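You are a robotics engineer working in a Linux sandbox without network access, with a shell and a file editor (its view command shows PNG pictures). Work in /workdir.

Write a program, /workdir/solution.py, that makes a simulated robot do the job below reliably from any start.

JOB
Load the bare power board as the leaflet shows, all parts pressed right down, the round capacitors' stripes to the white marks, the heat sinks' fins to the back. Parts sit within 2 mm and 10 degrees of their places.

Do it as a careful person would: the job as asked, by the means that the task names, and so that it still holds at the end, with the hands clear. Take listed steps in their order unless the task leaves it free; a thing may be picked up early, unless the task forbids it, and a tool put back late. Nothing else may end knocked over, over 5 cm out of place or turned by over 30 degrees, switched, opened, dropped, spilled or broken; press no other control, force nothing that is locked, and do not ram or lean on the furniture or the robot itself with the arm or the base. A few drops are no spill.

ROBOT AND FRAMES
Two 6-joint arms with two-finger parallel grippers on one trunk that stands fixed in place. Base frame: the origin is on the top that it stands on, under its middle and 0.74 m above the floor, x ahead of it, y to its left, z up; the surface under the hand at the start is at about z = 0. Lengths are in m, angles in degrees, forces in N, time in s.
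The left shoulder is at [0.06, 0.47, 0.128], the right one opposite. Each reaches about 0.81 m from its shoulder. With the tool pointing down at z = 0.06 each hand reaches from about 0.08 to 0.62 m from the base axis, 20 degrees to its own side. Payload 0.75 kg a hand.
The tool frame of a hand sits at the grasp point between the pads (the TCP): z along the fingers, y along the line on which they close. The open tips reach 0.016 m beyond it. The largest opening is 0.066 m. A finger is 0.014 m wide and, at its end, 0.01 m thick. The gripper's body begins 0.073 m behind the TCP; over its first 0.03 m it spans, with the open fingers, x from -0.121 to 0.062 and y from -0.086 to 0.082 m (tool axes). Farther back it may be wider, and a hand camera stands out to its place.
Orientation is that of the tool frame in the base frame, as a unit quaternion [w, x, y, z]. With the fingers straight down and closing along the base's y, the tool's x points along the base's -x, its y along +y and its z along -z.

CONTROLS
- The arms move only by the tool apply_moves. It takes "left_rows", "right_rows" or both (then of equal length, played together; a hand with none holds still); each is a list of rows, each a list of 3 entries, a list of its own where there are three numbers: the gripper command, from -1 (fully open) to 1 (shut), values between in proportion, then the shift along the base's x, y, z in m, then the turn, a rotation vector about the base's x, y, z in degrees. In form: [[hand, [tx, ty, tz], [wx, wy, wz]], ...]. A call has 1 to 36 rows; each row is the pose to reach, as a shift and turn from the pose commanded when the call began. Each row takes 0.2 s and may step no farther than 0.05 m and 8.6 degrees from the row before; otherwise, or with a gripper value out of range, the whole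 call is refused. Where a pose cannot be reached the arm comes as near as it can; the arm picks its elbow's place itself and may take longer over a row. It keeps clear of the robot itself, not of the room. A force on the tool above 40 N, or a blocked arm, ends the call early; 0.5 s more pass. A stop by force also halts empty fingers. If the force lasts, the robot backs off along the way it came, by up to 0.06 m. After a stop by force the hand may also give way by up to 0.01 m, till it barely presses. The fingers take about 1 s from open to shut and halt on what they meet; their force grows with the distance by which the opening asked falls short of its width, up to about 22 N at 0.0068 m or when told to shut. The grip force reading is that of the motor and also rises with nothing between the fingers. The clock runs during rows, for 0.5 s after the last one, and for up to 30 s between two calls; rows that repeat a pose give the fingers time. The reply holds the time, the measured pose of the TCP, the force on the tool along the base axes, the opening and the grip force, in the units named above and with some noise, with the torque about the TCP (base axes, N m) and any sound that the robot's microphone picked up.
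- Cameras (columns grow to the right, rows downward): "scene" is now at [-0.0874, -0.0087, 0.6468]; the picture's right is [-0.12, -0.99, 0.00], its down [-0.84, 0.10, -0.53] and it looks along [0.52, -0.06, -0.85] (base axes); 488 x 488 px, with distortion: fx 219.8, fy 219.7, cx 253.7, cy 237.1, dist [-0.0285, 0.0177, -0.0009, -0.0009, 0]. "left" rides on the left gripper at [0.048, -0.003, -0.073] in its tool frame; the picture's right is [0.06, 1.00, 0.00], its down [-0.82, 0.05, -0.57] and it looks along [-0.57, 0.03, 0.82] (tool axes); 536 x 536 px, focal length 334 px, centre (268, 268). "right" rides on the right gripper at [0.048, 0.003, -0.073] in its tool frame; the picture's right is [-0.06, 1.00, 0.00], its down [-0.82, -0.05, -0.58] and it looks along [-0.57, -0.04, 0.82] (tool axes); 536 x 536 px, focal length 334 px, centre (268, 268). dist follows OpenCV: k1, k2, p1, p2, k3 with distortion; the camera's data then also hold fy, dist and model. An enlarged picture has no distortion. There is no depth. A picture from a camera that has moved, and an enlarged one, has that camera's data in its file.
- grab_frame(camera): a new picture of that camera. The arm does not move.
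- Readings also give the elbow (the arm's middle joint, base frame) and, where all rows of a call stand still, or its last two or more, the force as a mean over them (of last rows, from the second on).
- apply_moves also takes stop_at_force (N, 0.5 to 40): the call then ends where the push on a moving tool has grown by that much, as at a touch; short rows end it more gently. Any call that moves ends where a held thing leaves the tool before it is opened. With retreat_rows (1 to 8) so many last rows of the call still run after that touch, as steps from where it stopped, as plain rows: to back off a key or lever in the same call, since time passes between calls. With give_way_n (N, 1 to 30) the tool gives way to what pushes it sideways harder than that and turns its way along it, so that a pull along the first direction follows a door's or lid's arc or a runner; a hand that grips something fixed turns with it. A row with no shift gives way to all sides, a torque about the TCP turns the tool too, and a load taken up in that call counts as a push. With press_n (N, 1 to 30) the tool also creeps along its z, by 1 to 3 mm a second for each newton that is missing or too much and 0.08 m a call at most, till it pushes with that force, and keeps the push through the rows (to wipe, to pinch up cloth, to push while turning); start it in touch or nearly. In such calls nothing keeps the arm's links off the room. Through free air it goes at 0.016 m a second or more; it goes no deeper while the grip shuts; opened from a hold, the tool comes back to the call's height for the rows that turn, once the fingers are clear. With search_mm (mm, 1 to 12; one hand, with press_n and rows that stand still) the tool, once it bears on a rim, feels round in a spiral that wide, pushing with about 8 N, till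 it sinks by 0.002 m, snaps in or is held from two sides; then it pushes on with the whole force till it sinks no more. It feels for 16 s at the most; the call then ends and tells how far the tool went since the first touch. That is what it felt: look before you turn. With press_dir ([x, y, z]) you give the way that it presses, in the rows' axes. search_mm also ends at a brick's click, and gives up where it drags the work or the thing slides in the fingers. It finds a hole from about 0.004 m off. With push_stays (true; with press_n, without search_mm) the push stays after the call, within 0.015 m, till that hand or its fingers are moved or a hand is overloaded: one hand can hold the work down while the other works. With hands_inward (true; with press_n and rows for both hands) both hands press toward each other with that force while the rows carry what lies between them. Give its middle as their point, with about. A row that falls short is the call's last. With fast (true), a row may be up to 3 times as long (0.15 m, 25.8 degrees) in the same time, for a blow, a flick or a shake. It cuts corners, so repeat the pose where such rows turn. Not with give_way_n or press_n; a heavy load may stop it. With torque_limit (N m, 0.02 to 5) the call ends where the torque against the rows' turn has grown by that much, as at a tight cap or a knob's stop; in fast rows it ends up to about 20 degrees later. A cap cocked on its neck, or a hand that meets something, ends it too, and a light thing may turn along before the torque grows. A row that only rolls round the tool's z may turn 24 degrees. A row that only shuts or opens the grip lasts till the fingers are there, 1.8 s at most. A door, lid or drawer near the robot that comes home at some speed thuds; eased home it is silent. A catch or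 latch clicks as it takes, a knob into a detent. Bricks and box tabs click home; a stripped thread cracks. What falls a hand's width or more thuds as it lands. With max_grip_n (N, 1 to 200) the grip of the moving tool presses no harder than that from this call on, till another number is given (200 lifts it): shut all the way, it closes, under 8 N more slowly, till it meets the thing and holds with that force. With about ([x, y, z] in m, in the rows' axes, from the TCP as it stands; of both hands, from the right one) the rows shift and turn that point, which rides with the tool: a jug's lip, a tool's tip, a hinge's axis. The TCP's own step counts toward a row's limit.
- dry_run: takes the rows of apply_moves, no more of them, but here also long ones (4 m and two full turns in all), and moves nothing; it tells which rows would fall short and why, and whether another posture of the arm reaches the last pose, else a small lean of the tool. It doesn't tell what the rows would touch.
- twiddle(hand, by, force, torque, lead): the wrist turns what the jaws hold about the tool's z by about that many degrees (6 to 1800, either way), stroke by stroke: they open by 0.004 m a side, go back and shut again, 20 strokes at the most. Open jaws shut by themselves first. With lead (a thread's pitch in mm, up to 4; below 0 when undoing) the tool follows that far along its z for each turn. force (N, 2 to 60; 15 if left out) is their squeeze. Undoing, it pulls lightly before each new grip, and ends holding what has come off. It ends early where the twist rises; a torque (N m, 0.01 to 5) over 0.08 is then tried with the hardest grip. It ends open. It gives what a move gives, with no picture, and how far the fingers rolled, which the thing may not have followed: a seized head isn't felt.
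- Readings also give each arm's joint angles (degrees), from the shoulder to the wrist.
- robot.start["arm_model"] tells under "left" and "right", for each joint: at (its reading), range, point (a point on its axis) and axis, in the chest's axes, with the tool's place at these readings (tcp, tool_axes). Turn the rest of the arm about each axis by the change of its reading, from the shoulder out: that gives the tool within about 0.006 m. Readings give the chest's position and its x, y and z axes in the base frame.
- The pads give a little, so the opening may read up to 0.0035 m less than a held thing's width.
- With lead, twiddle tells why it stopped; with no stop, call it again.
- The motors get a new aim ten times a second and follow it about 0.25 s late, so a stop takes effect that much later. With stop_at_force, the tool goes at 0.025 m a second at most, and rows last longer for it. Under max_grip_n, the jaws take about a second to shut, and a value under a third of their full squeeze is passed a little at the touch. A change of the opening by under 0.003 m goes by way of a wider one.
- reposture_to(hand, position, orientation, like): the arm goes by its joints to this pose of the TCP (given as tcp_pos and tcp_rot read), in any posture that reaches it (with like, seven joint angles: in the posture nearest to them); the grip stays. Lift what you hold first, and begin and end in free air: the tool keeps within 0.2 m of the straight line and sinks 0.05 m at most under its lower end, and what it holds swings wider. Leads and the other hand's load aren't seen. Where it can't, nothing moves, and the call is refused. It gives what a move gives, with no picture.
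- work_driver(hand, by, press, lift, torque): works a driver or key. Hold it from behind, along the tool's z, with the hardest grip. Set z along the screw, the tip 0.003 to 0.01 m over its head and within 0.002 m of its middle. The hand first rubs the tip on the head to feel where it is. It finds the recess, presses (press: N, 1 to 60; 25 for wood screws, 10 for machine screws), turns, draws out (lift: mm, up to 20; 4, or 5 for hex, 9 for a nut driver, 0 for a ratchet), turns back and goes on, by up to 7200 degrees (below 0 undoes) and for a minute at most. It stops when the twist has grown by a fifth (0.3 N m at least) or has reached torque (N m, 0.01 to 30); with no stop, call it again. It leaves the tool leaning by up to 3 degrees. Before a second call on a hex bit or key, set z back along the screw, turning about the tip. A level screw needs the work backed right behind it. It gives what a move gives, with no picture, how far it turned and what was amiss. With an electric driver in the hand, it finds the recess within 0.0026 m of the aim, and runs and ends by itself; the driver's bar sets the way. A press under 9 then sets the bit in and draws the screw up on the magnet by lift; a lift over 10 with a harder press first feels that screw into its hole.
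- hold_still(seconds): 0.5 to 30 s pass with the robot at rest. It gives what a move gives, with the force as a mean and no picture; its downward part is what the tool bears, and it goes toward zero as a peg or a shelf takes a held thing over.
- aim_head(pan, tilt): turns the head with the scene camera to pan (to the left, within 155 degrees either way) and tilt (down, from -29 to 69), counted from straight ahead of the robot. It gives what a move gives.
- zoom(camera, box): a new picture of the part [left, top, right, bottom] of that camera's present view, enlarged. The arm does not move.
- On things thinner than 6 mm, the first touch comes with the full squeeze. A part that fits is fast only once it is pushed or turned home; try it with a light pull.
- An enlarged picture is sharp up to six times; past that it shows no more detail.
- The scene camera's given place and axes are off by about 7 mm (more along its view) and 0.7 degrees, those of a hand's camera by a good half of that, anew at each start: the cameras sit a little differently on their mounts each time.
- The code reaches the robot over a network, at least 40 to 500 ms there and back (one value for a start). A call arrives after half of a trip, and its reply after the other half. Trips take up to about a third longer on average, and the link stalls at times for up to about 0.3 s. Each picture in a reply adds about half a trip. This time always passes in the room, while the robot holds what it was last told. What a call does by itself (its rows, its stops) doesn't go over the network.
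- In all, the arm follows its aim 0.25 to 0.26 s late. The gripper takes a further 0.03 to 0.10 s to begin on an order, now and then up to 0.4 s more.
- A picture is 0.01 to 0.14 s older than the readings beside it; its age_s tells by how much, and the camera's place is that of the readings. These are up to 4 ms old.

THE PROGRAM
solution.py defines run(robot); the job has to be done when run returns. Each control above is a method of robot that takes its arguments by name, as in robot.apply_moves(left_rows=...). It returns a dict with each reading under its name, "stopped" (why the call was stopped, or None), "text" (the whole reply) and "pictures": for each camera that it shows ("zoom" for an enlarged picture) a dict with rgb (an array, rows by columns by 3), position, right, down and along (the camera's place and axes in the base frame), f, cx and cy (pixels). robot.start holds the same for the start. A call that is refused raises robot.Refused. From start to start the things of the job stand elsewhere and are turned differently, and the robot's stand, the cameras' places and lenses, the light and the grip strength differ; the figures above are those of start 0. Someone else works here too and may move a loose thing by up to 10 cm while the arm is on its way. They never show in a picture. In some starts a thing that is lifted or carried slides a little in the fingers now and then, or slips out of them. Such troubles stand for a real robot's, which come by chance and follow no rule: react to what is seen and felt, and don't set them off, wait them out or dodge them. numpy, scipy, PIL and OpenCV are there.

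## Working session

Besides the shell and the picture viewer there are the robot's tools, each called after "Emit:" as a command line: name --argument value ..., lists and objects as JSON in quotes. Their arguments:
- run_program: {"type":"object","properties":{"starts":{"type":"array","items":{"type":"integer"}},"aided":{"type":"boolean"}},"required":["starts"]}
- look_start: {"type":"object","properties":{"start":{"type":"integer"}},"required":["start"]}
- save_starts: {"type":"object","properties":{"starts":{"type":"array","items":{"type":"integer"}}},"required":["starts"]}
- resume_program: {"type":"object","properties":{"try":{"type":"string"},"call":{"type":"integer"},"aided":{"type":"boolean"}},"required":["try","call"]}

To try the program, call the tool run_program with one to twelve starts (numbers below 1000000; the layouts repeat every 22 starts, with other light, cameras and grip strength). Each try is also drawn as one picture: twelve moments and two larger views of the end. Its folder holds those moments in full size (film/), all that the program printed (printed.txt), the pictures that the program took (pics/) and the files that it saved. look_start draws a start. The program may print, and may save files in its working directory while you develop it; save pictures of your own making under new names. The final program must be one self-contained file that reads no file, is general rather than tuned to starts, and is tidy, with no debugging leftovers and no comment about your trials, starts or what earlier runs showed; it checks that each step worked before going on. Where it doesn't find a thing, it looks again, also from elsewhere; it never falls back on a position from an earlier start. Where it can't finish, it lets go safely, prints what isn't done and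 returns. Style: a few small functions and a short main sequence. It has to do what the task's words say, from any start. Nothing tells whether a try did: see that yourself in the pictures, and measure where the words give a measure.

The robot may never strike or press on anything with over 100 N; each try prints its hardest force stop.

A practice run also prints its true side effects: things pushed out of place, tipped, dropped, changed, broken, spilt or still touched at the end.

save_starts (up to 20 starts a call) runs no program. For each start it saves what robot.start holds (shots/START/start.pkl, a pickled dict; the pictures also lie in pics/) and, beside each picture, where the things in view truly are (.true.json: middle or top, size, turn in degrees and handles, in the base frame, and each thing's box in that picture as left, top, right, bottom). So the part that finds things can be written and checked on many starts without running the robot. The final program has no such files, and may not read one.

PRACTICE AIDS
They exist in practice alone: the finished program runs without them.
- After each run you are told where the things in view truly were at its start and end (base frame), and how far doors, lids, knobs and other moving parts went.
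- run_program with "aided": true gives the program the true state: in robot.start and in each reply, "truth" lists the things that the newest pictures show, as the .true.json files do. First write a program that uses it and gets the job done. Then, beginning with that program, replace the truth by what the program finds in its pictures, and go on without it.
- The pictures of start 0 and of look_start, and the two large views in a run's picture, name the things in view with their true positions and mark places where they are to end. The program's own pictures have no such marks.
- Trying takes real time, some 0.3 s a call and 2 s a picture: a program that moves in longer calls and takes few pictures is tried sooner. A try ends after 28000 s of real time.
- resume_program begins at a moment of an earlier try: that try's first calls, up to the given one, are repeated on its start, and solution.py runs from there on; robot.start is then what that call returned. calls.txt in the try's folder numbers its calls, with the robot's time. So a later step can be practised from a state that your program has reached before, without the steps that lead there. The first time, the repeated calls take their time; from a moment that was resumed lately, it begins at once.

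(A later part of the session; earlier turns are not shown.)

```bash
cd /workdir; paste runs/018_start{0,6,2}/log.txt | cut -c1-260
```

```text
0 0 left(-2.6 -0.6 -1.0) right(1.6 -1.0 0.2)	0 0 left(1.3 -1.4 -1.8) right(-1.0 0.2 -1.5)	0 0 left(0.0 -1.7 -0.7) right(0.0 -1.1 -0.7)
0 1 left(-2.0 -1.3 -1.6) right(-1.7 1.2 0.3)	0 1 left(-0.6 0.4 -0.4) right(1.7 -0.4 0.7)	0 1 left(0.1 -1.7 -0.2) right(0.1 1.4 1.4)
0 2 left(-2.0 -0.3 -1.7) right(0.5 -0.9 0.6)	0 2 left(0.3 -0.9 -1.6) right(-1.1 -0.0 -0.4)	0 2 left(-0.1 -1.3 0.0) right(0.6 -0.2 -0.7)
0 3 left(1.0 -1.1 1.6) right(-2.4 0.4 0.8)	0 3 left(-0.4 2.4 -0.2) right(1.9 0.9 -0.0)	0 3 left(0.4 0.7 0.8) right(-0.9 2.2 1.6)
0 4 left(-0.6 -1.2 -0.7) right(1.5 0.5 -0.3)	0 4 left(1.6 -1.1 -1.9) right(2.3 1.1 -0.1)	0 4 left(1.0 0.0 -0.5) right(-0.5 0.1 0.8)
0 5 left(-0.5 0.1 0.1) right(-2.5 -0.4 0.7)	0 5 left(-0.3 0.5 -0.4) right(-2.7 0.6 -0.4)	0 5 left(-0.6 0.7 1.6) right(0.3 -0.3 -1.9)
0 6 left(1.5 0.2 1.1) right(-3.0 1.3 0.0)	0 6 left(0.0 1.4 0.1) right(-1.8 0.3 -0.7)	0 6 left(1.2 2.2 1.2) right(-1.0 1.2 1.0)
0 7 left(1.9 -0.8 0.9) right(-0.0 0.9 -1.7)	0 7 left(1.1 -2.6 -2.1) right(2.0 0.0 0.7)	0 7 left(-1.4 -1.7 -0.8) right(0.1 -0.1 -2.1)
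1 0 left(0.2 -0.9 -1.0) right(1.7 2.3 -1.2)	1 0 left(2.3 -1.1 0.6) right(-0.1 2.3 0.3)	1 0 left(-1.3 -0.5 -1.0) right(1.2 -1.2 0.1)
1 1 left(0.8 -1.4 -1.5) right(1.4 2.2 -0.9)	1 1 left(1.3 -0.8 0.4) right(-1.3 1.6 0.2)	1 1 left(-1.6 -0.5 -0.7) right(-0.6 0.7 1.3)
1 2 left(0.8 -1.7 -1.6) right(1.9 2.9 -1.0)	1 2 left(2.4 -1.3 0.9) right(-0.0 2.0 0.5)	1 2 left(-1.4 -0.6 -0.3) right(0.0 -0.6 0.1)
1 3 left(-1.2 0.5 0.5) right(-1.5 -2.3 0.8)	1 3 left(-0.2 -0.1 -0.4) right(-0.1 1.6 0.4)	1 3 left(1.4 0.3 1.4) right(-1.3 0.5 0.3)
1 4 left(0.6 -1.3 -1.6) right(-0.0 2.2 -1.4)	1 4 left(2.0 0.4 0.3) right(-0.9 0.4 0.7)	1 4 left(-0.3 -0.9 0.4) right(-0.1 0.6 -0.8)
1 5 left(-0.6 2.0 1.3) right(-0.8 -0.8 0.7)	1 5 left(-0.2 -0.3 -1.5) right(0.3 1.1 -0.3)	1 5 left(1.6 1.0 0.9) right(0.7 0.1 0.2)
1 6 left(-0.0 -1.2 -1.5) right(-0.1 0.9 -1.0)	1 6 left(2.9 -1.1 -1.2) right(0.0 -1.1 1.0)	1 6 left(1.4 0.9 0.2) right(-1.9 0.8 -0.0)
1 7 left(0.8 0.4 1.0) right(-0.6 -1.7 1.3)	1 7 left(0.5 -0.3 0.3) right(-0.2 0.6 -1.6)	1 7 left(-0.9 -0.5 -0.6) right(-1.7 1.0 1.5)
2 0 left(-0.1 -1.2 -1.2) right(-0.3 -0.3 2.2)	2 0 left(0.4 0.6 -0.5) right(1.3 -1.1 2.8)	2 0 left(-0.5 -0.5 1.9) right(2.1 -1.7 -1.3)
2 1 left(0.9 -0.5 1.6) right(0.5 0.7 -0.8)	2 1 left(1.4 -0.3 2.0) right(0.2 0.4 0.2)	2 1 left(0.7 -1.0 -0.7) right(0.4 -0.3 1.5)
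2 2 left(0.5 -0.7 -1.2) right(-0.1 -0.5 0.4)	2 2 left(-0.1 0.2 -1.2) right(1.3 -0.8 2.6)	2 2 left(-0.3 -0.4 2.3) right(0.7 -1.0 -0.5)
2 3 left(-0.2 -0.1 1.1) right(0.1 0.1 0.2)	2 3 left(0.3 0.0 1.2) right(-0.6 0.2 -1.6)	2 3 left(1.2 -0.3 -2.0) right(1.3 -0.7 0.5)
2 4 left(-0.4 -0.3 -1.9) right(-0.4 -1.1 -2.0)	2 4 left(-0.6 -0.7 -1.4) right(1.3 0.2 0.0)	2 4 left(-0.6 -0.5 1.8) right(0.0 -0.3 -0.2)
2 5 left(0.4 -0.1 1.7) right(0.5 -1.0 0.6)	2 5 left(0.8 -0.0 0.4) right(-0.5 0.1 -1.5)	2 5 left(0.3 -0.6 -2.5) right(0.4 -0.4 0.3)
2 6 left(-0.1 0.0 1.8) right(0.0 0.6 2.1)	2 6 left(0.3 -0.4 2.0) right(1.0 0.1 1.2)	2 6 left(0.2 1.0 0.6) right(1.2 -1.6 -0.6)
2 7 left(-0.0 -0.5 -2.0) right(-0.1 -0.3 -2.1)	2 7 left(0.5 -0.3 -1.1) right(0.9 0.6 -0.2)	2 7 left(0.9 -0.8 -0.4) right(0.1 -0.7 1.7)
3 0 left(1.6 -0.8 -1.2) right(1.1 -0.5 -0.5)	3 0 left(-0.9 -1.4 0.2) right(1.2 2.2 0.7)	3 0 left(-0.9 0.1 -1.2) right(1.5 -1.1 -0.5)
3 1 left(1.6 -1.0 -0.7) right(1.8 -0.6 -0.8)	3 1 left(1.6 0.9 0.6) right(0.3 0.3 0.4)	3 1 left(0.5 0.0 0.2) right(0.3 0.3 0.8)
3 2 left(1.4 -0.9 -0.6) right(2.6 0.2 -1.3)	3 2 left(-0.5 -0.4 -0.3) right(-0.0 0.1 -0.1)	3 2 left(-1.6 0.8 -1.1) right(1.0 -0.2 -0.5)
3 3 left(-1.4 1.9 0.9) right(-0.1 -0.6 0.5)	3 3 left(1.9 1.0 0.4) right(0.1 1.5 0.4)	3 3 left(1.6 -0.5 1.5) right(-0.6 0.3 0.3)
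3 4 left(1.1 -0.3 -0.9) right(1.1 -1.0 -0.6)	3 4 left(-0.4 -0.3 0.1) right(1.0 -0.6 -0.0)	3 4 left(2.4 -1.4 1.1) right(-1.5 -0.3 0.1)
3 5 left(-1.7 2.1 0.9) right(0.1 0.7 -0.4)	3 5 left(1.7 0.8 1.0) right(0.7 0.8 -0.5)	3 5 left(-0.3 -0.2 -0.1) right(-1.8 1.6 0.1)
3 6 left(0.5 -0.9 -0.8) right(1.8 -1.2 -0.9)	3 6 left(-1.5 -0.4 -0.4) right(0.7 -0.4 -1.0)	3 6 left(-0.9 0.1 -0.9) right(-1.0 0.3 0.7)
3 7 left(-0.4 -1.0 -1.4) right(0.7 0.3 -1.8)	3 7 left(0.6 0.9 1.6) right(0.6 2.0 1.0)	3 7 left(-0.0 1.0 -0.3) right(1.2 -0.0 -1.3)
4 0 left(-0.0 -1.1 -1.9) right(-0.0 1.5 0.2)	4 0 left(-1.6 -1.1 0.3) right(-1.5 -1.9 -1.7)	4 0 left(-1.0 0.5 -0.5) right(0.6 1.1 0.6)
4 1 left(0.4 -0.4 0.4) right(1.4 -0.8 1.5)	4 1 left(0.5 -1.6 1.3) right(-1.8 -1.9 -1.5)	4 1 left(-1.3 0.8 -0.5) right(3.0 -1.3 1.3)
4 2 left(-1.4 -0.6 -3.0) right(-0.9 1.0 -0.0)	4 2 left(-2.1 -0.1 -0.1) right(-1.4 -2.0 -1.4)	4 2 left(-1.2 0.6 0.0) right(-0.1 0.8 1.2)
4 3 left(1.6 0.8 1.3) right(0.4 -1.4 0.3)	4 3 left(1.9 -1.3 1.3) right(-0.9 0.9 1.2)	4 3 left(2.2 -0.7 1.3) right(2.0 -1.1 0.6)
4 4 left(-0.5 -0.4 -2.1) right(0.1 1.0 0.4)	4 4 left(-2.2 0.9 -0.5) right(-0.6 -1.7 -1.2)	4 4 left(0.5 -0.8 0.6) right(0.0 -0.8 -0.5)
4 5 left(1.7 -0.0 -0.1) right(0.2 -1.7 0.3)	4 5 left(1.6 0.0 1.2) right(-0.8 3.2 1.4)	4 5 left(-1.5 1.1 -1.2) right(1.6 -1.2 0.8)
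4 6 left(-0.1 -1.3 -1.9) right(-0.9 1.2 0.6)	4 6 left(2.4 -0.3 1.0) right(-0.2 0.0 0.1)	4 6 left(2.6 -1.4 0.2) right(2.0 -1.3 0.2)
4 7 left(1.9 0.9 1.0) right(1.4 -2.1 -0.8)	4 7 left(-1.1 0.6 -1.3) right(-2.5 -0.1 -1.1)	4 7 left(-1.5 0.4 -0.2) right(-0.4 0.6 1.1)
5 0 left(2.0 -0.3 -1.0) right(1.3 0.4 0.9)	5 0 left(0.2 0.5 2.4) right(0.1 -0.5 -0.8)	5 0 left(1.7 -0.9 -0.7) right(0.7 -1.8 -1.6)
5 1 left(0.1 0.4 1.9) right(1.4 -0.1 0.9)	5 1 left(-1.3 -1.0 -1.2) right(-0.0 0.4 1.6)	5 1 left(0.7 -1.4 3.0) right(0.2 -0.3 1.6)
5 2 left(1.9 -0.3 -1.0) right(0.2 0.0 1.3)	5 2 left(-0.7 0.4 1.5) right(0.4 0.4 -1.5)	5 2 left(1.2 -0.2 -0.9) right(1.3 -0.7 -1.2)
5 3 left(0.1 0.7 1.9) right(-0.5 -0.1 0.6)	5 3 left(-0.2 -0.6 -1.0) right(0.9 0.4 1.5)	5 3 left(0.2 -0.8 2.9) right(1.2 -0.4 1.0)
5 4 left(2.1 -0.7 -0.6) right(-0.6 0.5 -1.2)	5 4 left(0.2 1.3 1.3) right(0.8 0.2 -2.1)	5 4 left(0.7 0.9 -2.0) right(0.7 -0.6 -1.8)
5 5 left(0.7 0.6 2.0) right(0.6 0.2 0.6)	5 5 left(-0.1 0.2 -1.9) right(0.3 1.4 2.3)	5 5 left(1.9 -0.4 3.1) right(-0.9 -0.2 1.5)
5 6 left(1.1 -0.2 2.1) right(-0.3 0.3 0.6)	5 6 left(1.4 0.8 1.2) right(0.4 -0.7 2.4)	5 6 left(1.2 -0.2 -1.5) right(0.7 0.1 -1.8)
5 7 left(0.5 -0.5 -2.0) right(0.1 0.0 -1.0)	5 7 left(-1.2 -1.0 -2.3) right(0.9 -1.0 -1.9)	5 7 left(0.2 -0.6 2.0) right(0.6 -1.0 1.8)
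6 0 left(1.7 2.4 -0.2) right(-0.9 -0.7 0.7)	6 0 left(-0.6 -1.8 -0.4) right(-0.7 -1.5 -1.5)	6 0 left(1.5 -1.3 -1.6) right(0.8 -0.5 -0.2)
6 1 left(-0.4 -1.9 0.6) right(-0.7 0.8 1.0)	6 1 left(1.6 0.2 1.2) right(-0.8 -0.2 1.0)	6 1 left(1.4 -0.7 -1.6) right(0.2 -0.2 0.6)
6 2 left(1.3 2.6 -0.2) right(-0.1 -0.7 0.4)	6 2 left(0.5 -1.1 -0.4) right(-0.7 -1.2 -1.1)	6 2 left(2.0 -2.1 -1.7) right(1.2 -0.8 0.4)
6 3 left(0.8 -0.7 -0.1) right(-0.3 0.9 0.3)	6 3 left(0.9 -0.2 0.5) right(-1.9 -0.1 1.0)	6 3 left(0.9 2.3 0.8) right(-1.1 -0.2 2.0)
6 4 left(1.3 1.1 -0.5) right(1.3 -2.2 -0.9)	6 4 left(0.9 -0.4 0.2) right(1.4 -0.3 -1.8)	6 4 left(1.1 -0.6 -1.8) right(-0.1 0.3 1.2)
6 5 left(1.4 2.6 -0.7) right(-0.4 0.8 -0.0)	6 5 left(-1.2 -1.1 -1.2) right(-0.4 -0.5 0.8)	6 5 left(-0.1 2.0 0.8) right(-0.3 1.2 -0.1)
6 6 left(0.5 -0.6 -0.3) right(-1.0 1.7 -0.3)	6 6 left(1.5 0.4 0.7) right(-2.9 1.1 1.1)	6 6 left(-0.3 -2.6 -2.5) right(1.4 -0.6 -0.2)
6 7 left(0.9 1.1 -0.7) right(1.4 -1.0 -0.7)	6 7 left(-0.5 -0.5 -1.3) right(0.9 -1.6 -1.0)	6 7 left(0.3 0.6 0.6) right(-0.9 -0.1 0.7)
7 0 left(1.1 -0.7 -0.3) right(0.1 0.8 0.0)	7 0 left(-0.6 0.2 0.3) right(-1.5 -1.6 -0.2)	7 0 left(2.8 -0.7 0.6) right(0.4 -1.4 -0.4)
7 1 left(-0.8 1.6 0.6) right(-0.2 -0.3 0.3)	7 1 left(-0.2 0.8 0.4) right(0.0 2.4 1.1)	7 1 left(0.3 -0.9 0.4) right(1.1 -2.5 -0.2)
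7 2 left(0.2 -1.1 -0.1) right(-0.6 0.8 0.2)	7 2 left(-0.8 0.3 1.2) right(-0.8 -0.9 0.2)	7 2 left(2.8 -0.8 0.1) right(1.0 -2.2 0.0)
7 3 left(-0.4 3.0 1.2) right(1.6 -1.0 0.8)	7 3 left(2.5 0.7 0.6) right(0.0 2.1 1.3)	7 3 left(0.3 -0.7 0.3) right(-1.0 0.4 1.0)
7 4 left(1.9 -0.7 -0.5) right(1.7 -1.0 0.8)	7 4 left(1.9 1.1 0.8) right(-0.5 -0.3 0.4)	7 4 left(1.2 0.8 -0.4) right(0.7 -0.3 -1.0)
7 5 left(-1.6 0.5 -0.3) right(-0.1 1.4 -0.0)	7 5 left(-1.5 0.2 0.2) right(0.2 -2.0 -0.6)	7 5 left(1.6 -1.2 -0.4) right(-0.0 2.1 0.8)
7 6 left(1.1 -0.7 -0.6) right(-0.7 -1.7 -0.3)	7 6 left(1.3 1.0 1.0) right(-0.4 2.0 1.6)	7 6 left(-0.0 -1.4 0.4) right(0.6 -1.6 0.1)
7 7 left(-0.8 2.4 1.1) right(0.2 0.7 -0.2)	7 7 left(-0.8 -0.6 0.3) right(-0.3 -0.2 -0.3)	7 7 left(3.1 -0.8 -0.6) right(1.5 -1.4 -0.6)
8 0 left(-0.4 -0.0 2.3) right(-0.2 -0.5 1.3)	8 0 left(1.3 0.1 -1.4) right(1.0 1.5 1.9)	8 0 left(-0.1 -1.5 -0.7) right(-1.3 1.1 -1.1)
8 1 left(0.3 0.9 -0.6) right(-0.3 -0.6 -0.6)	8 1 left(1.1 0.2 2.3) right(1.0 -0.0 -0.3)	8 1 left(0.6 -0.8 2.6) right(-0.8 0.6 2.5)
8 2 left(-0.1 -1.0 2.4) right(-0.3 -0.8 2.0)	8 2 left(0.5 -0.4 -0.7) right(1.4 0.8 1.9)	8 2 left(-0.4 -1.8 -0.6) right(-1.4 0.1 -1.2)
8 3 left(1.1 -0.4 -1.1) right(-0.5 -0.1 -1.5)	8 3 left(0.1 -0.0 0.7) right(-0.1 -0.0 -0.6)	8 3 left(-0.5 0.4 2.9) right(0.3 0.7 2.4)
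8 4 left(-0.2 0.2 1.7) right(0.3 -0.8 1.0)	8 4 left(0.4 -0.1 -0.2) right(1.6 0.5 1.2)	8 4 left(0.0 -1.2 -1.0) right(-1.0 0.5 1.0)
8 5 left(0.9 -0.1 -1.7) right(-0.5 -0.4 -0.9)	8 5 left(1.6 0.3 2.8) right(0.7 -1.2 -1.0)	8 5 left(0.6 -1.0 2.4) right(0.7 1.4 0.9)
8 6 left(0.7 0.7 2.0) right(0.6 -1.1 -1.9)	8 6 left(1.3 -1.2 -1.6) right(1.5 0.2 1.9)	8 6 left(0.4 0.9 2.2) right(-0.9 0.3 2.9)
8 7 left(0.5 -0.6 0.4) right(0.5 -0.2 1.2)	8 7 left(1.6 -0.2 2.5) right(-0.7 0.2 -0.3)	8 7 left(0.7 -1.6 -0.2) right(0.7 -0.1 -2.3)
aim z 58 (329.5 -86.1 55.5)(0.2 -179.9 0.5) (1.0 1.1 3.6) None	aim z 58 (328.9 -185.2 56.7)(0.3 -179.6 0.3) (-1.0 0.4 3.0) None	
aim z 53 (329.2 -86.0 53.4)(0.2 -179.9 0.5) (0.2 1.4 11.8) None	aim z 53 (329.0 -185.2 54.6)(0.3 -179.6 0.3) (0.1 -0.3 12.5) None	
aim z 48 (329.2 -86.0 53.3)(-0.2 179.9 -0.1) (-0.7 -1.9 17.9) None	aim z 48 (328.9 -185.1 54.5)(0.3 -179.7 0.0) (-2.7 -4.4 20.6) None	
aim z 43 (329.2 -85.9 53.3)(-0.2 179.8 0.2) (-3.6 -4.8 23.2) None	aim z 43 (328.9 -185.0 54.3)(0.3 -179.9 -0.3) (-7.1 -6.7 31.7) None	
aim z 38 (329.2 -85.9 53.2)(-0.1 179.6 0.6) (-6.2 -7.3 31.1) None	aim z 38 (329.0 -186.5 55.0)(-0.4 180.0 0.2) (-0.3 -0.4 1.4) stopped in row 2 (right hand): the force on the tool passed its limit at 46 N (the readings are from after the stop); the commanded p
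aim z 33 (330.0 -87.9 53.7)(0.3 179.8 0.2) (-2.0 -1.3 -0.5) stopped in row 2 (right hand): the force on the tool passed its limit at 45 N (the readings are from after the stop); the commanded pose is now the measured one	relax (329.0 -186.4 55.0)(-0.4 180.0 0.
relax (330.0 -87.8 53.7)(0.3 179.8 0.2) (-1.3 -1.8 -0.1)	press 15 2.1999999999999886 (330.1 -184.5 54.5)(-0.5 179.4 1.3) (-5.2 -5.3 12.7) None ['left_mean force: [-0.17, 0.14, 0.64]', 'right_mean force: [-4.38, -5.14, 16.38]']	
press 15 2.3999999999999773 (331.8 -85.0 53.3)(0.2 178.9 2.1) (-2.0 -3.6 14.0) None ['left_mean force: [-0.53, 0.38, -0.4]', 'right_mean force: [-2.09, -3.06, 14.75]']	after (330.1 -184.5 54.5)(-0.5 179.4 1.3) (-5.2 -6.2 12.6)	
after (331.8 -85.0 53.3)(0.2 178.9 2.1) (-2.1 -4.0 14.1)	press 30 1.3000000000000114 (330.2 -184.7 54.6)(-0.5 179.3 1.5) (-0.7 -1.5 5.0) stopped in row 4 (right hand): the force on the tool passed its limit at 46 N (the readings are from after the stop); the c
press 30 2.5 (331.8 -84.5 53.2)(0.2 178.5 3.0) (-6.1 -8.5 29.6) None ['left_mean force: [-0.5, 0.3, -0.38]', 'right_mean force: [-5.81, -8.04, 30.34]']	after (330.2 -184.8 54.7)(-0.5 179.3 1.5) (-0.1 -1.1 3.2)	
after (331.8 -84.3 53.2)(0.2 178.5 3.0) (-5.6 -9.1 29.3)	up 30 (329.3 -186.9 74.7)(0.5 -179.9 -0.2) (0.4 0.5 -5.8)	
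up 30 (329.5 -88.8 57.2)(0.2 179.7 0.1) (-2.6 -6.0 -2.0)	up 60 (330.2 -186.1 105.1)(0.4 -179.9 -0.2) (-0.1 0.3 -5.2)	
up 60 (329.2 -89.1 77.4)(-0.2 -179.6 1.3) (0.2 1.2 -5.0)	resync (0.0 -0.1 -0.0 0.0 -0.0 -0.1)	
resync (-0.0 -0.0 -0.0 -0.0 -0.2 -0.0)		
```

```bash
cd /workdir; ls; ls src dev runs | head -150; wc -l src/*.py
```

```text
dev
pics
runs
shots
solution.py
src
start0
dev:
__pycache__
build.py
cal0.py
cal1.py
dbg
ex.py
exp1.py
exp2.py
exp3.py
exp4.py
exp5.py
exp6.py
exp7.py
exp8.py
fake.py
harness.py
kin0.py
lay.py
lib.py
mont.py
st2.py
stiff.py
t_board.py
t_clip.py
t_cls.py
t_cls2.py
t_cov.py
t_cov2.py
t_creep.py
t_creep2.py
t_dims.py
t_fit.py
t_fix.py
t_lea.py
t_over.py
t_plan.py
t_prof.py
t_raw.py
t_self.py
t_short.py
t_spots.py
t_sur.py
t_x.py

runs:
002_start1
003_start0
004_start0
005_start1
005_start2
005_start5
005_start9
006_start1
006_start2
006_start5
006_start9
007_start6
008_start1
008_start16
008_start8
009_start1
009_start8
010_start0
010_start12
010_start13
010_start18
010_start3
010_start6
010_start7
010_start9
011_start0
012_start0
013_start0
014_start0
014_start12
014_start3
014_start6
015_start0
016_start0
017_start6
018_start0
018_start2
018_start6

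src:
00_head.py
10_shapes.py
20_vision.py
25_board.py
30_arm.py
35_rig.py
40_calibrate.py
42_bench.py
45_survey.py
50_plan.py
60_skills.py
70_seat.py
90_main.py
  147 src/00_head.py
  196 src/10_shapes.py
  334 src/20_vision.py
   76 src/25_board.py
  162 src/30_arm.py
  224 src/35_rig.py
   77 src/40_calibrate.py
   66 src/42_bench.py
  156 src/45_survey.py
  230 src/50_plan.py
  141 src/60_skills.py
   60 src/70_seat.py
   75 src/90_main.py
 1944 total
```

```bash
cd /workdir; cat src/00_head.py src/10_shapes.py
```

```text
"""Loads the bare power board as its leaflet shows.

The hand cameras are first calibrated on the board's print. Every part is then found by fitting
its shape to pictures, picked up, passed between the hands until it is held the right way up,
guided into its holes by sight, pressed home and checked. Lengths are in mm, angles in radians,
poses are 4x4 matrices. A part's frame has its origin in the middle of its seat, z up.
"""
from collections import Counter, namedtuple
from functools import cached_property, lru_cache
from itertools import permutations, product

import cv2
import numpy as np
from scipy.optimize import least_squares
from scipy.spatial import ConvexHull, HalfspaceIntersection
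from scipy.spatial.distance import cdist
from scipy.spatial.transform import Rotation

cv2.setNumThreads(1)
X, Y, Z = np.eye(3)
DEG = np.pi / 180
norm = np.linalg.norm


class Trouble(Exception):
    """A step did not work."""


class Unreachable(Trouble):
    """There is no free way to do a step."""


# ---------------------------------------------------------------- geometry

def pose(rotation=np.eye(3), place=(0, 0, 0)):
    rotation, place = np.asarray(rotation, float), np.asarray(place, float)
    T = np.zeros(np.broadcast_shapes(rotation.shape[:-2], place.shape[:-1]) + (4, 4))
    T[..., :3, :3], T[..., :3, 3], T[..., 3, 3] = rotation, place, 1
    return T


def shift(vector):
    return pose(place=vector)


def spin(axis, angle):
    """Rotation matrices about a coordinate axis (0, 1, 2)."""
    angle = np.asarray(angle, float)
    R = np.zeros(angle.shape + (3, 3))
    i, j = (axis + 1) % 3, (axis + 2) % 3
    R[..., axis, axis] = 1
    R[..., i, i] = R[..., j, j] = np.cos(angle)
    R[..., j, i] = np.sin(angle)
    R[..., i, j] = -np.sin(angle)
    return R


def turn(rotvec, about=(0, 0, 0)):
    R = cv2.Rodrigues(np.array(rotvec, float))[0]
    return pose(R, about - R @ about)


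def nudge(x):
    return shift(x[3:]) @ turn(x[:3])


def rotvec(T):
    return Rotation.from_matrix(T[..., :3, :3]).as_rotvec()


def inv(T):
    R = np.swapaxes(T[..., :3, :3], -1, -2)
    return pose(R, -(R @ T[..., :3, 3:])[..., 0])


def apply(T, points):
    points = np.asarray(points, float)
    if points.ndim == 1:
        return T[..., :3, :3] @ points + T[..., :3, 3]
    return points @ np.swapaxes(T[..., :3, :3], -1, -2) + T[..., None, :3, 3]


def unit(v):
    return v / (norm(v, axis=-1, keepdims=True) + 1e-12)


def cross(a, b):
    return a[..., [1, 2, 0]] * b[..., [2, 0, 1]] - a[..., [2, 0, 1]] * b[..., [1, 2, 0]]


def facing(z):
    """A rotation whose z axis is the given direction."""
    x = unit(cross(X if abs(z[0]) < 0.8 else Y, z))
    return np.stack([x, cross(z, x), z], 1)


def directions(n):
    """Evenly spread unit vectors."""
    z = 1 - (2 * np.arange(n) + 1) / n
    angle = np.arange(n) * np.pi * (3 - 5 ** 0.5)
    return np.c_[np.sqrt(1 - z * z) * np.cos(angle), np.sqrt(1 - z * z) * np.sin(angle), z]


class Solid:
    """The convex hull of some points."""

    def __init__(self, corners, planes=None):
        if planes is None:
            hull = ConvexHull(corners)
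            corners, planes = hull.points[hull.vertices], np.unique(hull.equations.round(5), axis=0)
        self.corners, self.planes = corners, planes

    def at(self, T):
        return Solid(apply(T, self.corners), self.planes @ inv(T))

    def distance(self, points):
        """A lower bound of each point's distance, negative inside."""
        return (self.planes[:, :3] @ points.T + self.planes[:, 3:]).max(0)


def box(x, y, z):
    return Solid(np.array(list(product(x, y, z)), float))


def clearance(points, solids, enough=20.0):
    """The distance of each point from the nearest solid, as far as it is less than enough."""
    flat = np.ascontiguousarray(points.reshape(-1, 3).T, np.float32)
    result = np.full(flat.shape[1], enough, np.float32)
    least, most = flat.min(1, initial=1e9), flat.max(1, initial=-1e9)
    for solid in solids:
        low, high = solid.corners.min(0) - enough, solid.corners.max(0) + enough
        if (low < most).all() and (high > least).all():
            near = np.flatnonzero(((flat > np.float32(low)[:, None]) & (flat < np.float32(high)[:, None])).all(0))
            result[near] = np.minimum(result[near], solid.distance(flat[:, near].T))
    return result.reshape(points.shape[:-1])


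def blocked(points, eye, solids, slack=0.0):
    """Which points are hidden from the eye by the solids."""
    planes = np.concatenate([s.planes for s in solids]).astype(np.float32)
    first = np.cumsum([0] + [len(s.planes) for s in solids[:-1]])
    here = planes[:, :3] @ points.T.astype(np.float32) + (planes[:, 3:] + slack)
    rate = (planes[:, :3] @ eye + planes[:, 3] + slack).astype(np.float32)[:, None] - here
    t = -here / np.where(rate == 0, 1e-9, rate)
    enter = np.maximum.reduceat(np.where(rate < 0, t, 0), first).clip(0)
    leave = np.minimum.reduceat(np.where(rate >= 0, t, 1), first).clip(None, 1)
    return (enter < leave).any(0)
# ---------------------------------------------------------------- the parts' shapes

Piece = namedtuple("Piece", "corners colour mark", defaults=[False])
PIN = 5.0


def block(x, y, z, colour, bevel=0.0, mark=False):
    """A box with bevelled edges; each extent is a (low, high) pair or a width about zero."""
    low, high = np.array([e if np.ndim(e) else (-e / 2, e / 2) for e in (x, y, z)], float).T
    signs = np.array(list(product((-1, 1), repeat=3)))
    corners = [(low + high) / 2 + signs * ((high - low) / 2 - bevel * (1 - axis)) for axis in (X, Y, Z)]
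    return Piece(np.concatenate(corners), colour, mark)


def lathe(profile, colour, axis=2, at=(0, 0, 0), arc=np.pi, sides=32, mark=False):
    """A round body from (radius, height) pairs; with an arc, only the sector about +x."""
    angles = np.linspace(-arc, arc, max(3, round(sides * arc / np.pi)) + 1)
    points = np.array([(r * np.cos(a), r * np.sin(a), h) for r, h in profile for a in angles])
    return Piece(np.roll(points, axis + 1, axis=1) + at, colour, mark)


def cut(piece, axis, level):
    """The piece flattened where it comes closer to zero than the level."""
    corners = piece.corners.copy()
    corners[:, axis] = np.sign(level) * np.maximum(np.sign(level) * corners[:, axis], abs(level))
    return piece._replace(corners=corners)


def pins(x, y=0.0, radius=0.6):
    profile = [(0.15, -PIN), (radius, 1.5 - PIN), (radius, 0)]
    spots = product((-x, x), {-y, y})
    return [lathe(profile, "pin", at=(a, b, 0), sides=8) for a, b in spots]


def header(length, colour):
    return [block(length, 10, (0, 3.5), colour, 0.6),
            block(length, 10, (3.5, 13), colour, 0.3),
            block(length - 2.8, 7.2, (12, 13.05), "hollow", mark=True)]


def can(radius, height, colour, stripe):
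    r, h = radius, height
    return [lathe([(r - 0.6, 0), (r, 0.6), (r, 2), (r - 0.5, 2.6)], colour),
            lathe([(r - 0.5, 2.6), (r, 3.6), (r, h - 1), (r - 1, h)], colour),
            lathe([(r * 0.6, 4), (r + 0.1, 4), (r + 0.1, h - 1), (r - 0.95, h + 0.1), (r * 0.6, h + 0.1)],
                  "white", arc=stripe * DEG, mark=True),
            lathe([(r * 0.62, h - 1), (r * 0.62, h + 0.15)], "metal", mark=True)]


def transformer(base, core, tape, coil, colour):
    winding = block(*coil, colour, 2.0)
    (length, thickness, height), foot = core, base[2][1]
    return [block(*base, "black", 0.7), block(length - 0.2, thickness, (foot, height - 0.1), "black", 1.0),
            block(length, tape, (foot + 1, height), colour, 0.3, mark=True),
            cut(winding, 1, thickness / 2), cut(winding, 1, -thickness / 2)]


def line_choke():
    profile = [(1.2, 5), (4.1, 7.8), (4.1, 19), (2.6, 21.5)]
    coils = [cut(lathe(profile, "copper", at=(x, side * 4.4, 0), sides=16), 1, side * 3.7)
             for x in (-5.1, 5.1) for side in (-1, 1)]
    return [block(26, 18, (0, 4), "black", 0.7), block(26, 7.4, (4, 25), "black", 1.0), *coils]


def ring_choke():
    middle = (0, 0, 15)
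    return [block(22.4, 14, (0, 3), "black", 0.7),
            lathe([(9, -5.5), (11, -3.8), (12, -1.3), (12, 1.3), (11, 3.8), (9, 5.5)], "copper", 1, middle),
            lathe([(4.5, -5.6), (4.5, 5.6)], "hollow", 1, middle, sides=8)]


def heat_sink():
    fins = [block((x - 0.65, x + 0.65), (1.5, 10.5), (0, 30), "metal") for x in np.linspace(-22.35, 22.35, 8)]
    return [block(46, 3, (0, 30), "metal"), *fins, block(10, (-6, -1.5), (0.3, 16), "black", 0.5),
            lathe([(2.3, -6.6), (2.3, -6)], "metal", 1, (0, 0, 12), sides=16, mark=True)]


def fuse():
    caps = [lathe([(3.15, side * 9.5), (3.15, side * 15)], "metal", 0, sides=16) for side in (-1, 1)]
    return [lathe([(3, -9.5), (3, 9.5)], "ceramic", 0, sides=16), *caps]


def cover():
    return [block(39, 15, (0, 13), "green", 0.6), block(34.4, 10, (-0.05, 1), "hollow", mark=True)]


def wrap(points):
    """A solid of at most 26 faces around the points."""
    normals = unit(np.array([n for n in product((-1, 0, 1), repeat=3) if any(n)], float))
    planes = np.c_[normals, -(points @ normals.T).max(0)]
    return Solid(HalfspaceIntersection(planes, points.mean(0)).intersections, planes)


class Shape:
    """Convex pieces, with samples of their edges and faces for fitting to pictures."""

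    def __init__(self, pieces):
        self.pieces = pieces
        self.solids = [Solid(p.corners) for p in pieces]
        self.corners = np.concatenate([p.corners for p in pieces])
        body = np.concatenate([p.corners for p in pieces if p.colour != "pin" and not p.mark])
        self.middle = (body.min(0) + body.max(0)) / 2
        self.half = np.ptp(body, axis=0) / 2
        self.radius = norm(self.corners - self.middle, axis=1).max()
        self.colours = sorted({p.colour for p in pieces})
        self.hull = wrap(self.corners)

    def edges_of(self, k):
        """Rows of point, tangent, both faces' normals, weight as an outline, weight as a crease."""
        piece, rows = self.pieces[k], []
        hull = ConvexHull(piece.corners)
        for face, others in enumerate(hull.neighbors):
            for corner, other in enumerate(others):
                n1, n2 = hull.equations[[face, other], :3]
                if other > face and n1 @ n2 < 0.9995:
                    a, b = piece.corners[np.delete(hull.simplices[face], corner)]
                    count = int(norm(b - a) / 0.9) + 1
                    step = norm(b - a) / count * (1.5 if piece.colour == "pin" else 1)
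                    crease = 0 if n1 @ n2 > 0.8 or piece.colour == "pin" else 0.2 if n1 @ n2 > 0.5 else 0.45
                    crease = 1 if piece.mark and n1 @ n2 < 0.3 else crease
                    rows += [[*(a + (b - a) * (i + 0.5) / count), *unit(b - a), *n1, *n2, step, step * crease]
                             for i in range(count)]
        rows = np.array(rows)
        for j, other in enumerate(self.pieces):
            if j != k:
                depth = -self.solids[j].distance(rows[:, :3])
                rows[depth > 0.04, 12:] = 0
                rows[depth > -0.2, 12:] *= 0.3 if other.colour == piece.colour else 1
        return rows[rows[:, 12] > 0]

    def faces_of(self, k):
        """Rows of point, normal times area, colour number."""
        piece, rng = self.pieces[k], np.random.default_rng(0)
        hull = ConvexHull(piece.corners)
        corners = piece.corners[hull.simplices]
        area = norm(cross(corners[:, 1] - corners[:, 0], corners[:, 2] - corners[:, 0]), axis=1) / 2
        count = int(area.sum() / 4) + 1
        face = np.searchsorted(np.cumsum(area), (np.arange(count) + 0.5) / count * area.sum())
        points = np.einsum("ni,nij->nj", rng.dirichlet([1, 1, 1], count), corners[face])
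        rows = np.c_[points, hull.equations[face, :3] * area.sum() / count,
                     np.full(count, self.colours.index(piece.colour))]
        buried = [solid.distance(points) < 0.01 for j, solid in enumerate(self.solids) if j != k]
        return rows[~np.any(buried, axis=0)]

    @cached_property
    def edges(self):
        return np.concatenate([self.edges_of(k) for k in range(len(self.pieces))])

    @cached_property
    def faces(self):
        return np.concatenate([self.faces_of(k) for k in range(len(self.pieces))])

    def edges_from(self, eye):
        """Points, tangents and weights of the edges that show from an eye in the shape's frame."""
        rows = self.edges
        sight = eye - rows[:, :3]
        front1, front2 = (rows[:, 6:9] * sight).sum(1) > 0, (rows[:, 9:12] * sight).sum(1) > 0
        weight = np.where(front1 != front2, rows[:, 12], rows[:, 13] * front1)
        rows, weight = rows[weight > 0], weight[weight > 0]
        shown = ~blocked(rows[:, :3], eye, self.solids, 0.12)
        rows, weight = rows[shown], weight[shown]
        weight = weight * norm(cross(rows[:, 3:6], unit(eye - rows[:, :3])), axis=1)
        flat = (unit(rows[:, :3] - eye) @ facing(unit(self.middle - eye)))[:, :2] * norm(self.middle - eye)
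        cells = np.unique(np.floor(flat / 1.3) @ (1, 1000), return_inverse=True)[1]
        return rows[:, :3], rows[:, 3:6], weight / np.maximum(1, np.bincount(cells, weight)[cells] / 1.7)

    @staticmethod
    def signal(view, lines, normals):
        return view.contrast(lines, normals[:, None])

    def faces_from(self, eye):
        """Points, apparent areas and colour numbers of the faces that show from an eye."""
        area = (self.faces[:, 3:6] * unit(eye - self.faces[:, :3])).sum(1)
        rows, area = self.faces[area > 0], area[area > 0]
        shown = ~blocked(rows[:, :3], eye, self.solids, 0.03)
        return rows[shown, :3], area[shown], rows[shown, 6].astype(int)


SHAPES = {name: Shape(pieces) for name, pieces in {
    "fuse": fuse(),
    "fuse cover": cover(),
    "output header": header(28, "white") + pins(10),
    "mains header": header(16, "orange") + pins(4),
    "bridge rectifier": [block(22, 6, (0, 19), "black", 0.9)] + pins(7.55),
    "relay": [block(20, 16, (0, 17), "teal", 0.9)] + pins(6.25),
    "mains capacitor": [block(26, 11, (0, 19), "yellow", 1.0)] + pins(11.25),
    "ring choke": ring_choke() + pins(6.25),
    "line choke": line_choke() + pins(7.5),
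    "output capacitor": can(8, 25, "blue", 33) + pins(3.75, radius=0.5),
    "standby transformer": transformer((21.6, 20, (0, 3.2)), (24, 8.8, 20), 5.2, (16, 17.6, (4, 16.6)), "red")
    + pins(7.5, 7),
    "main transformer": transformer((36, 34, (0, 3.5)), (40, 15, 30), 9.2, (27, 30, (4, 25.5)), "yellow")
    + pins(12.5, 13),
    "heat sink": heat_sink() + pins(19, radius=0.9),
    "reservoir capacitor": can(12.5, 35, "brown", 27) + pins(5),
}.items()}
```

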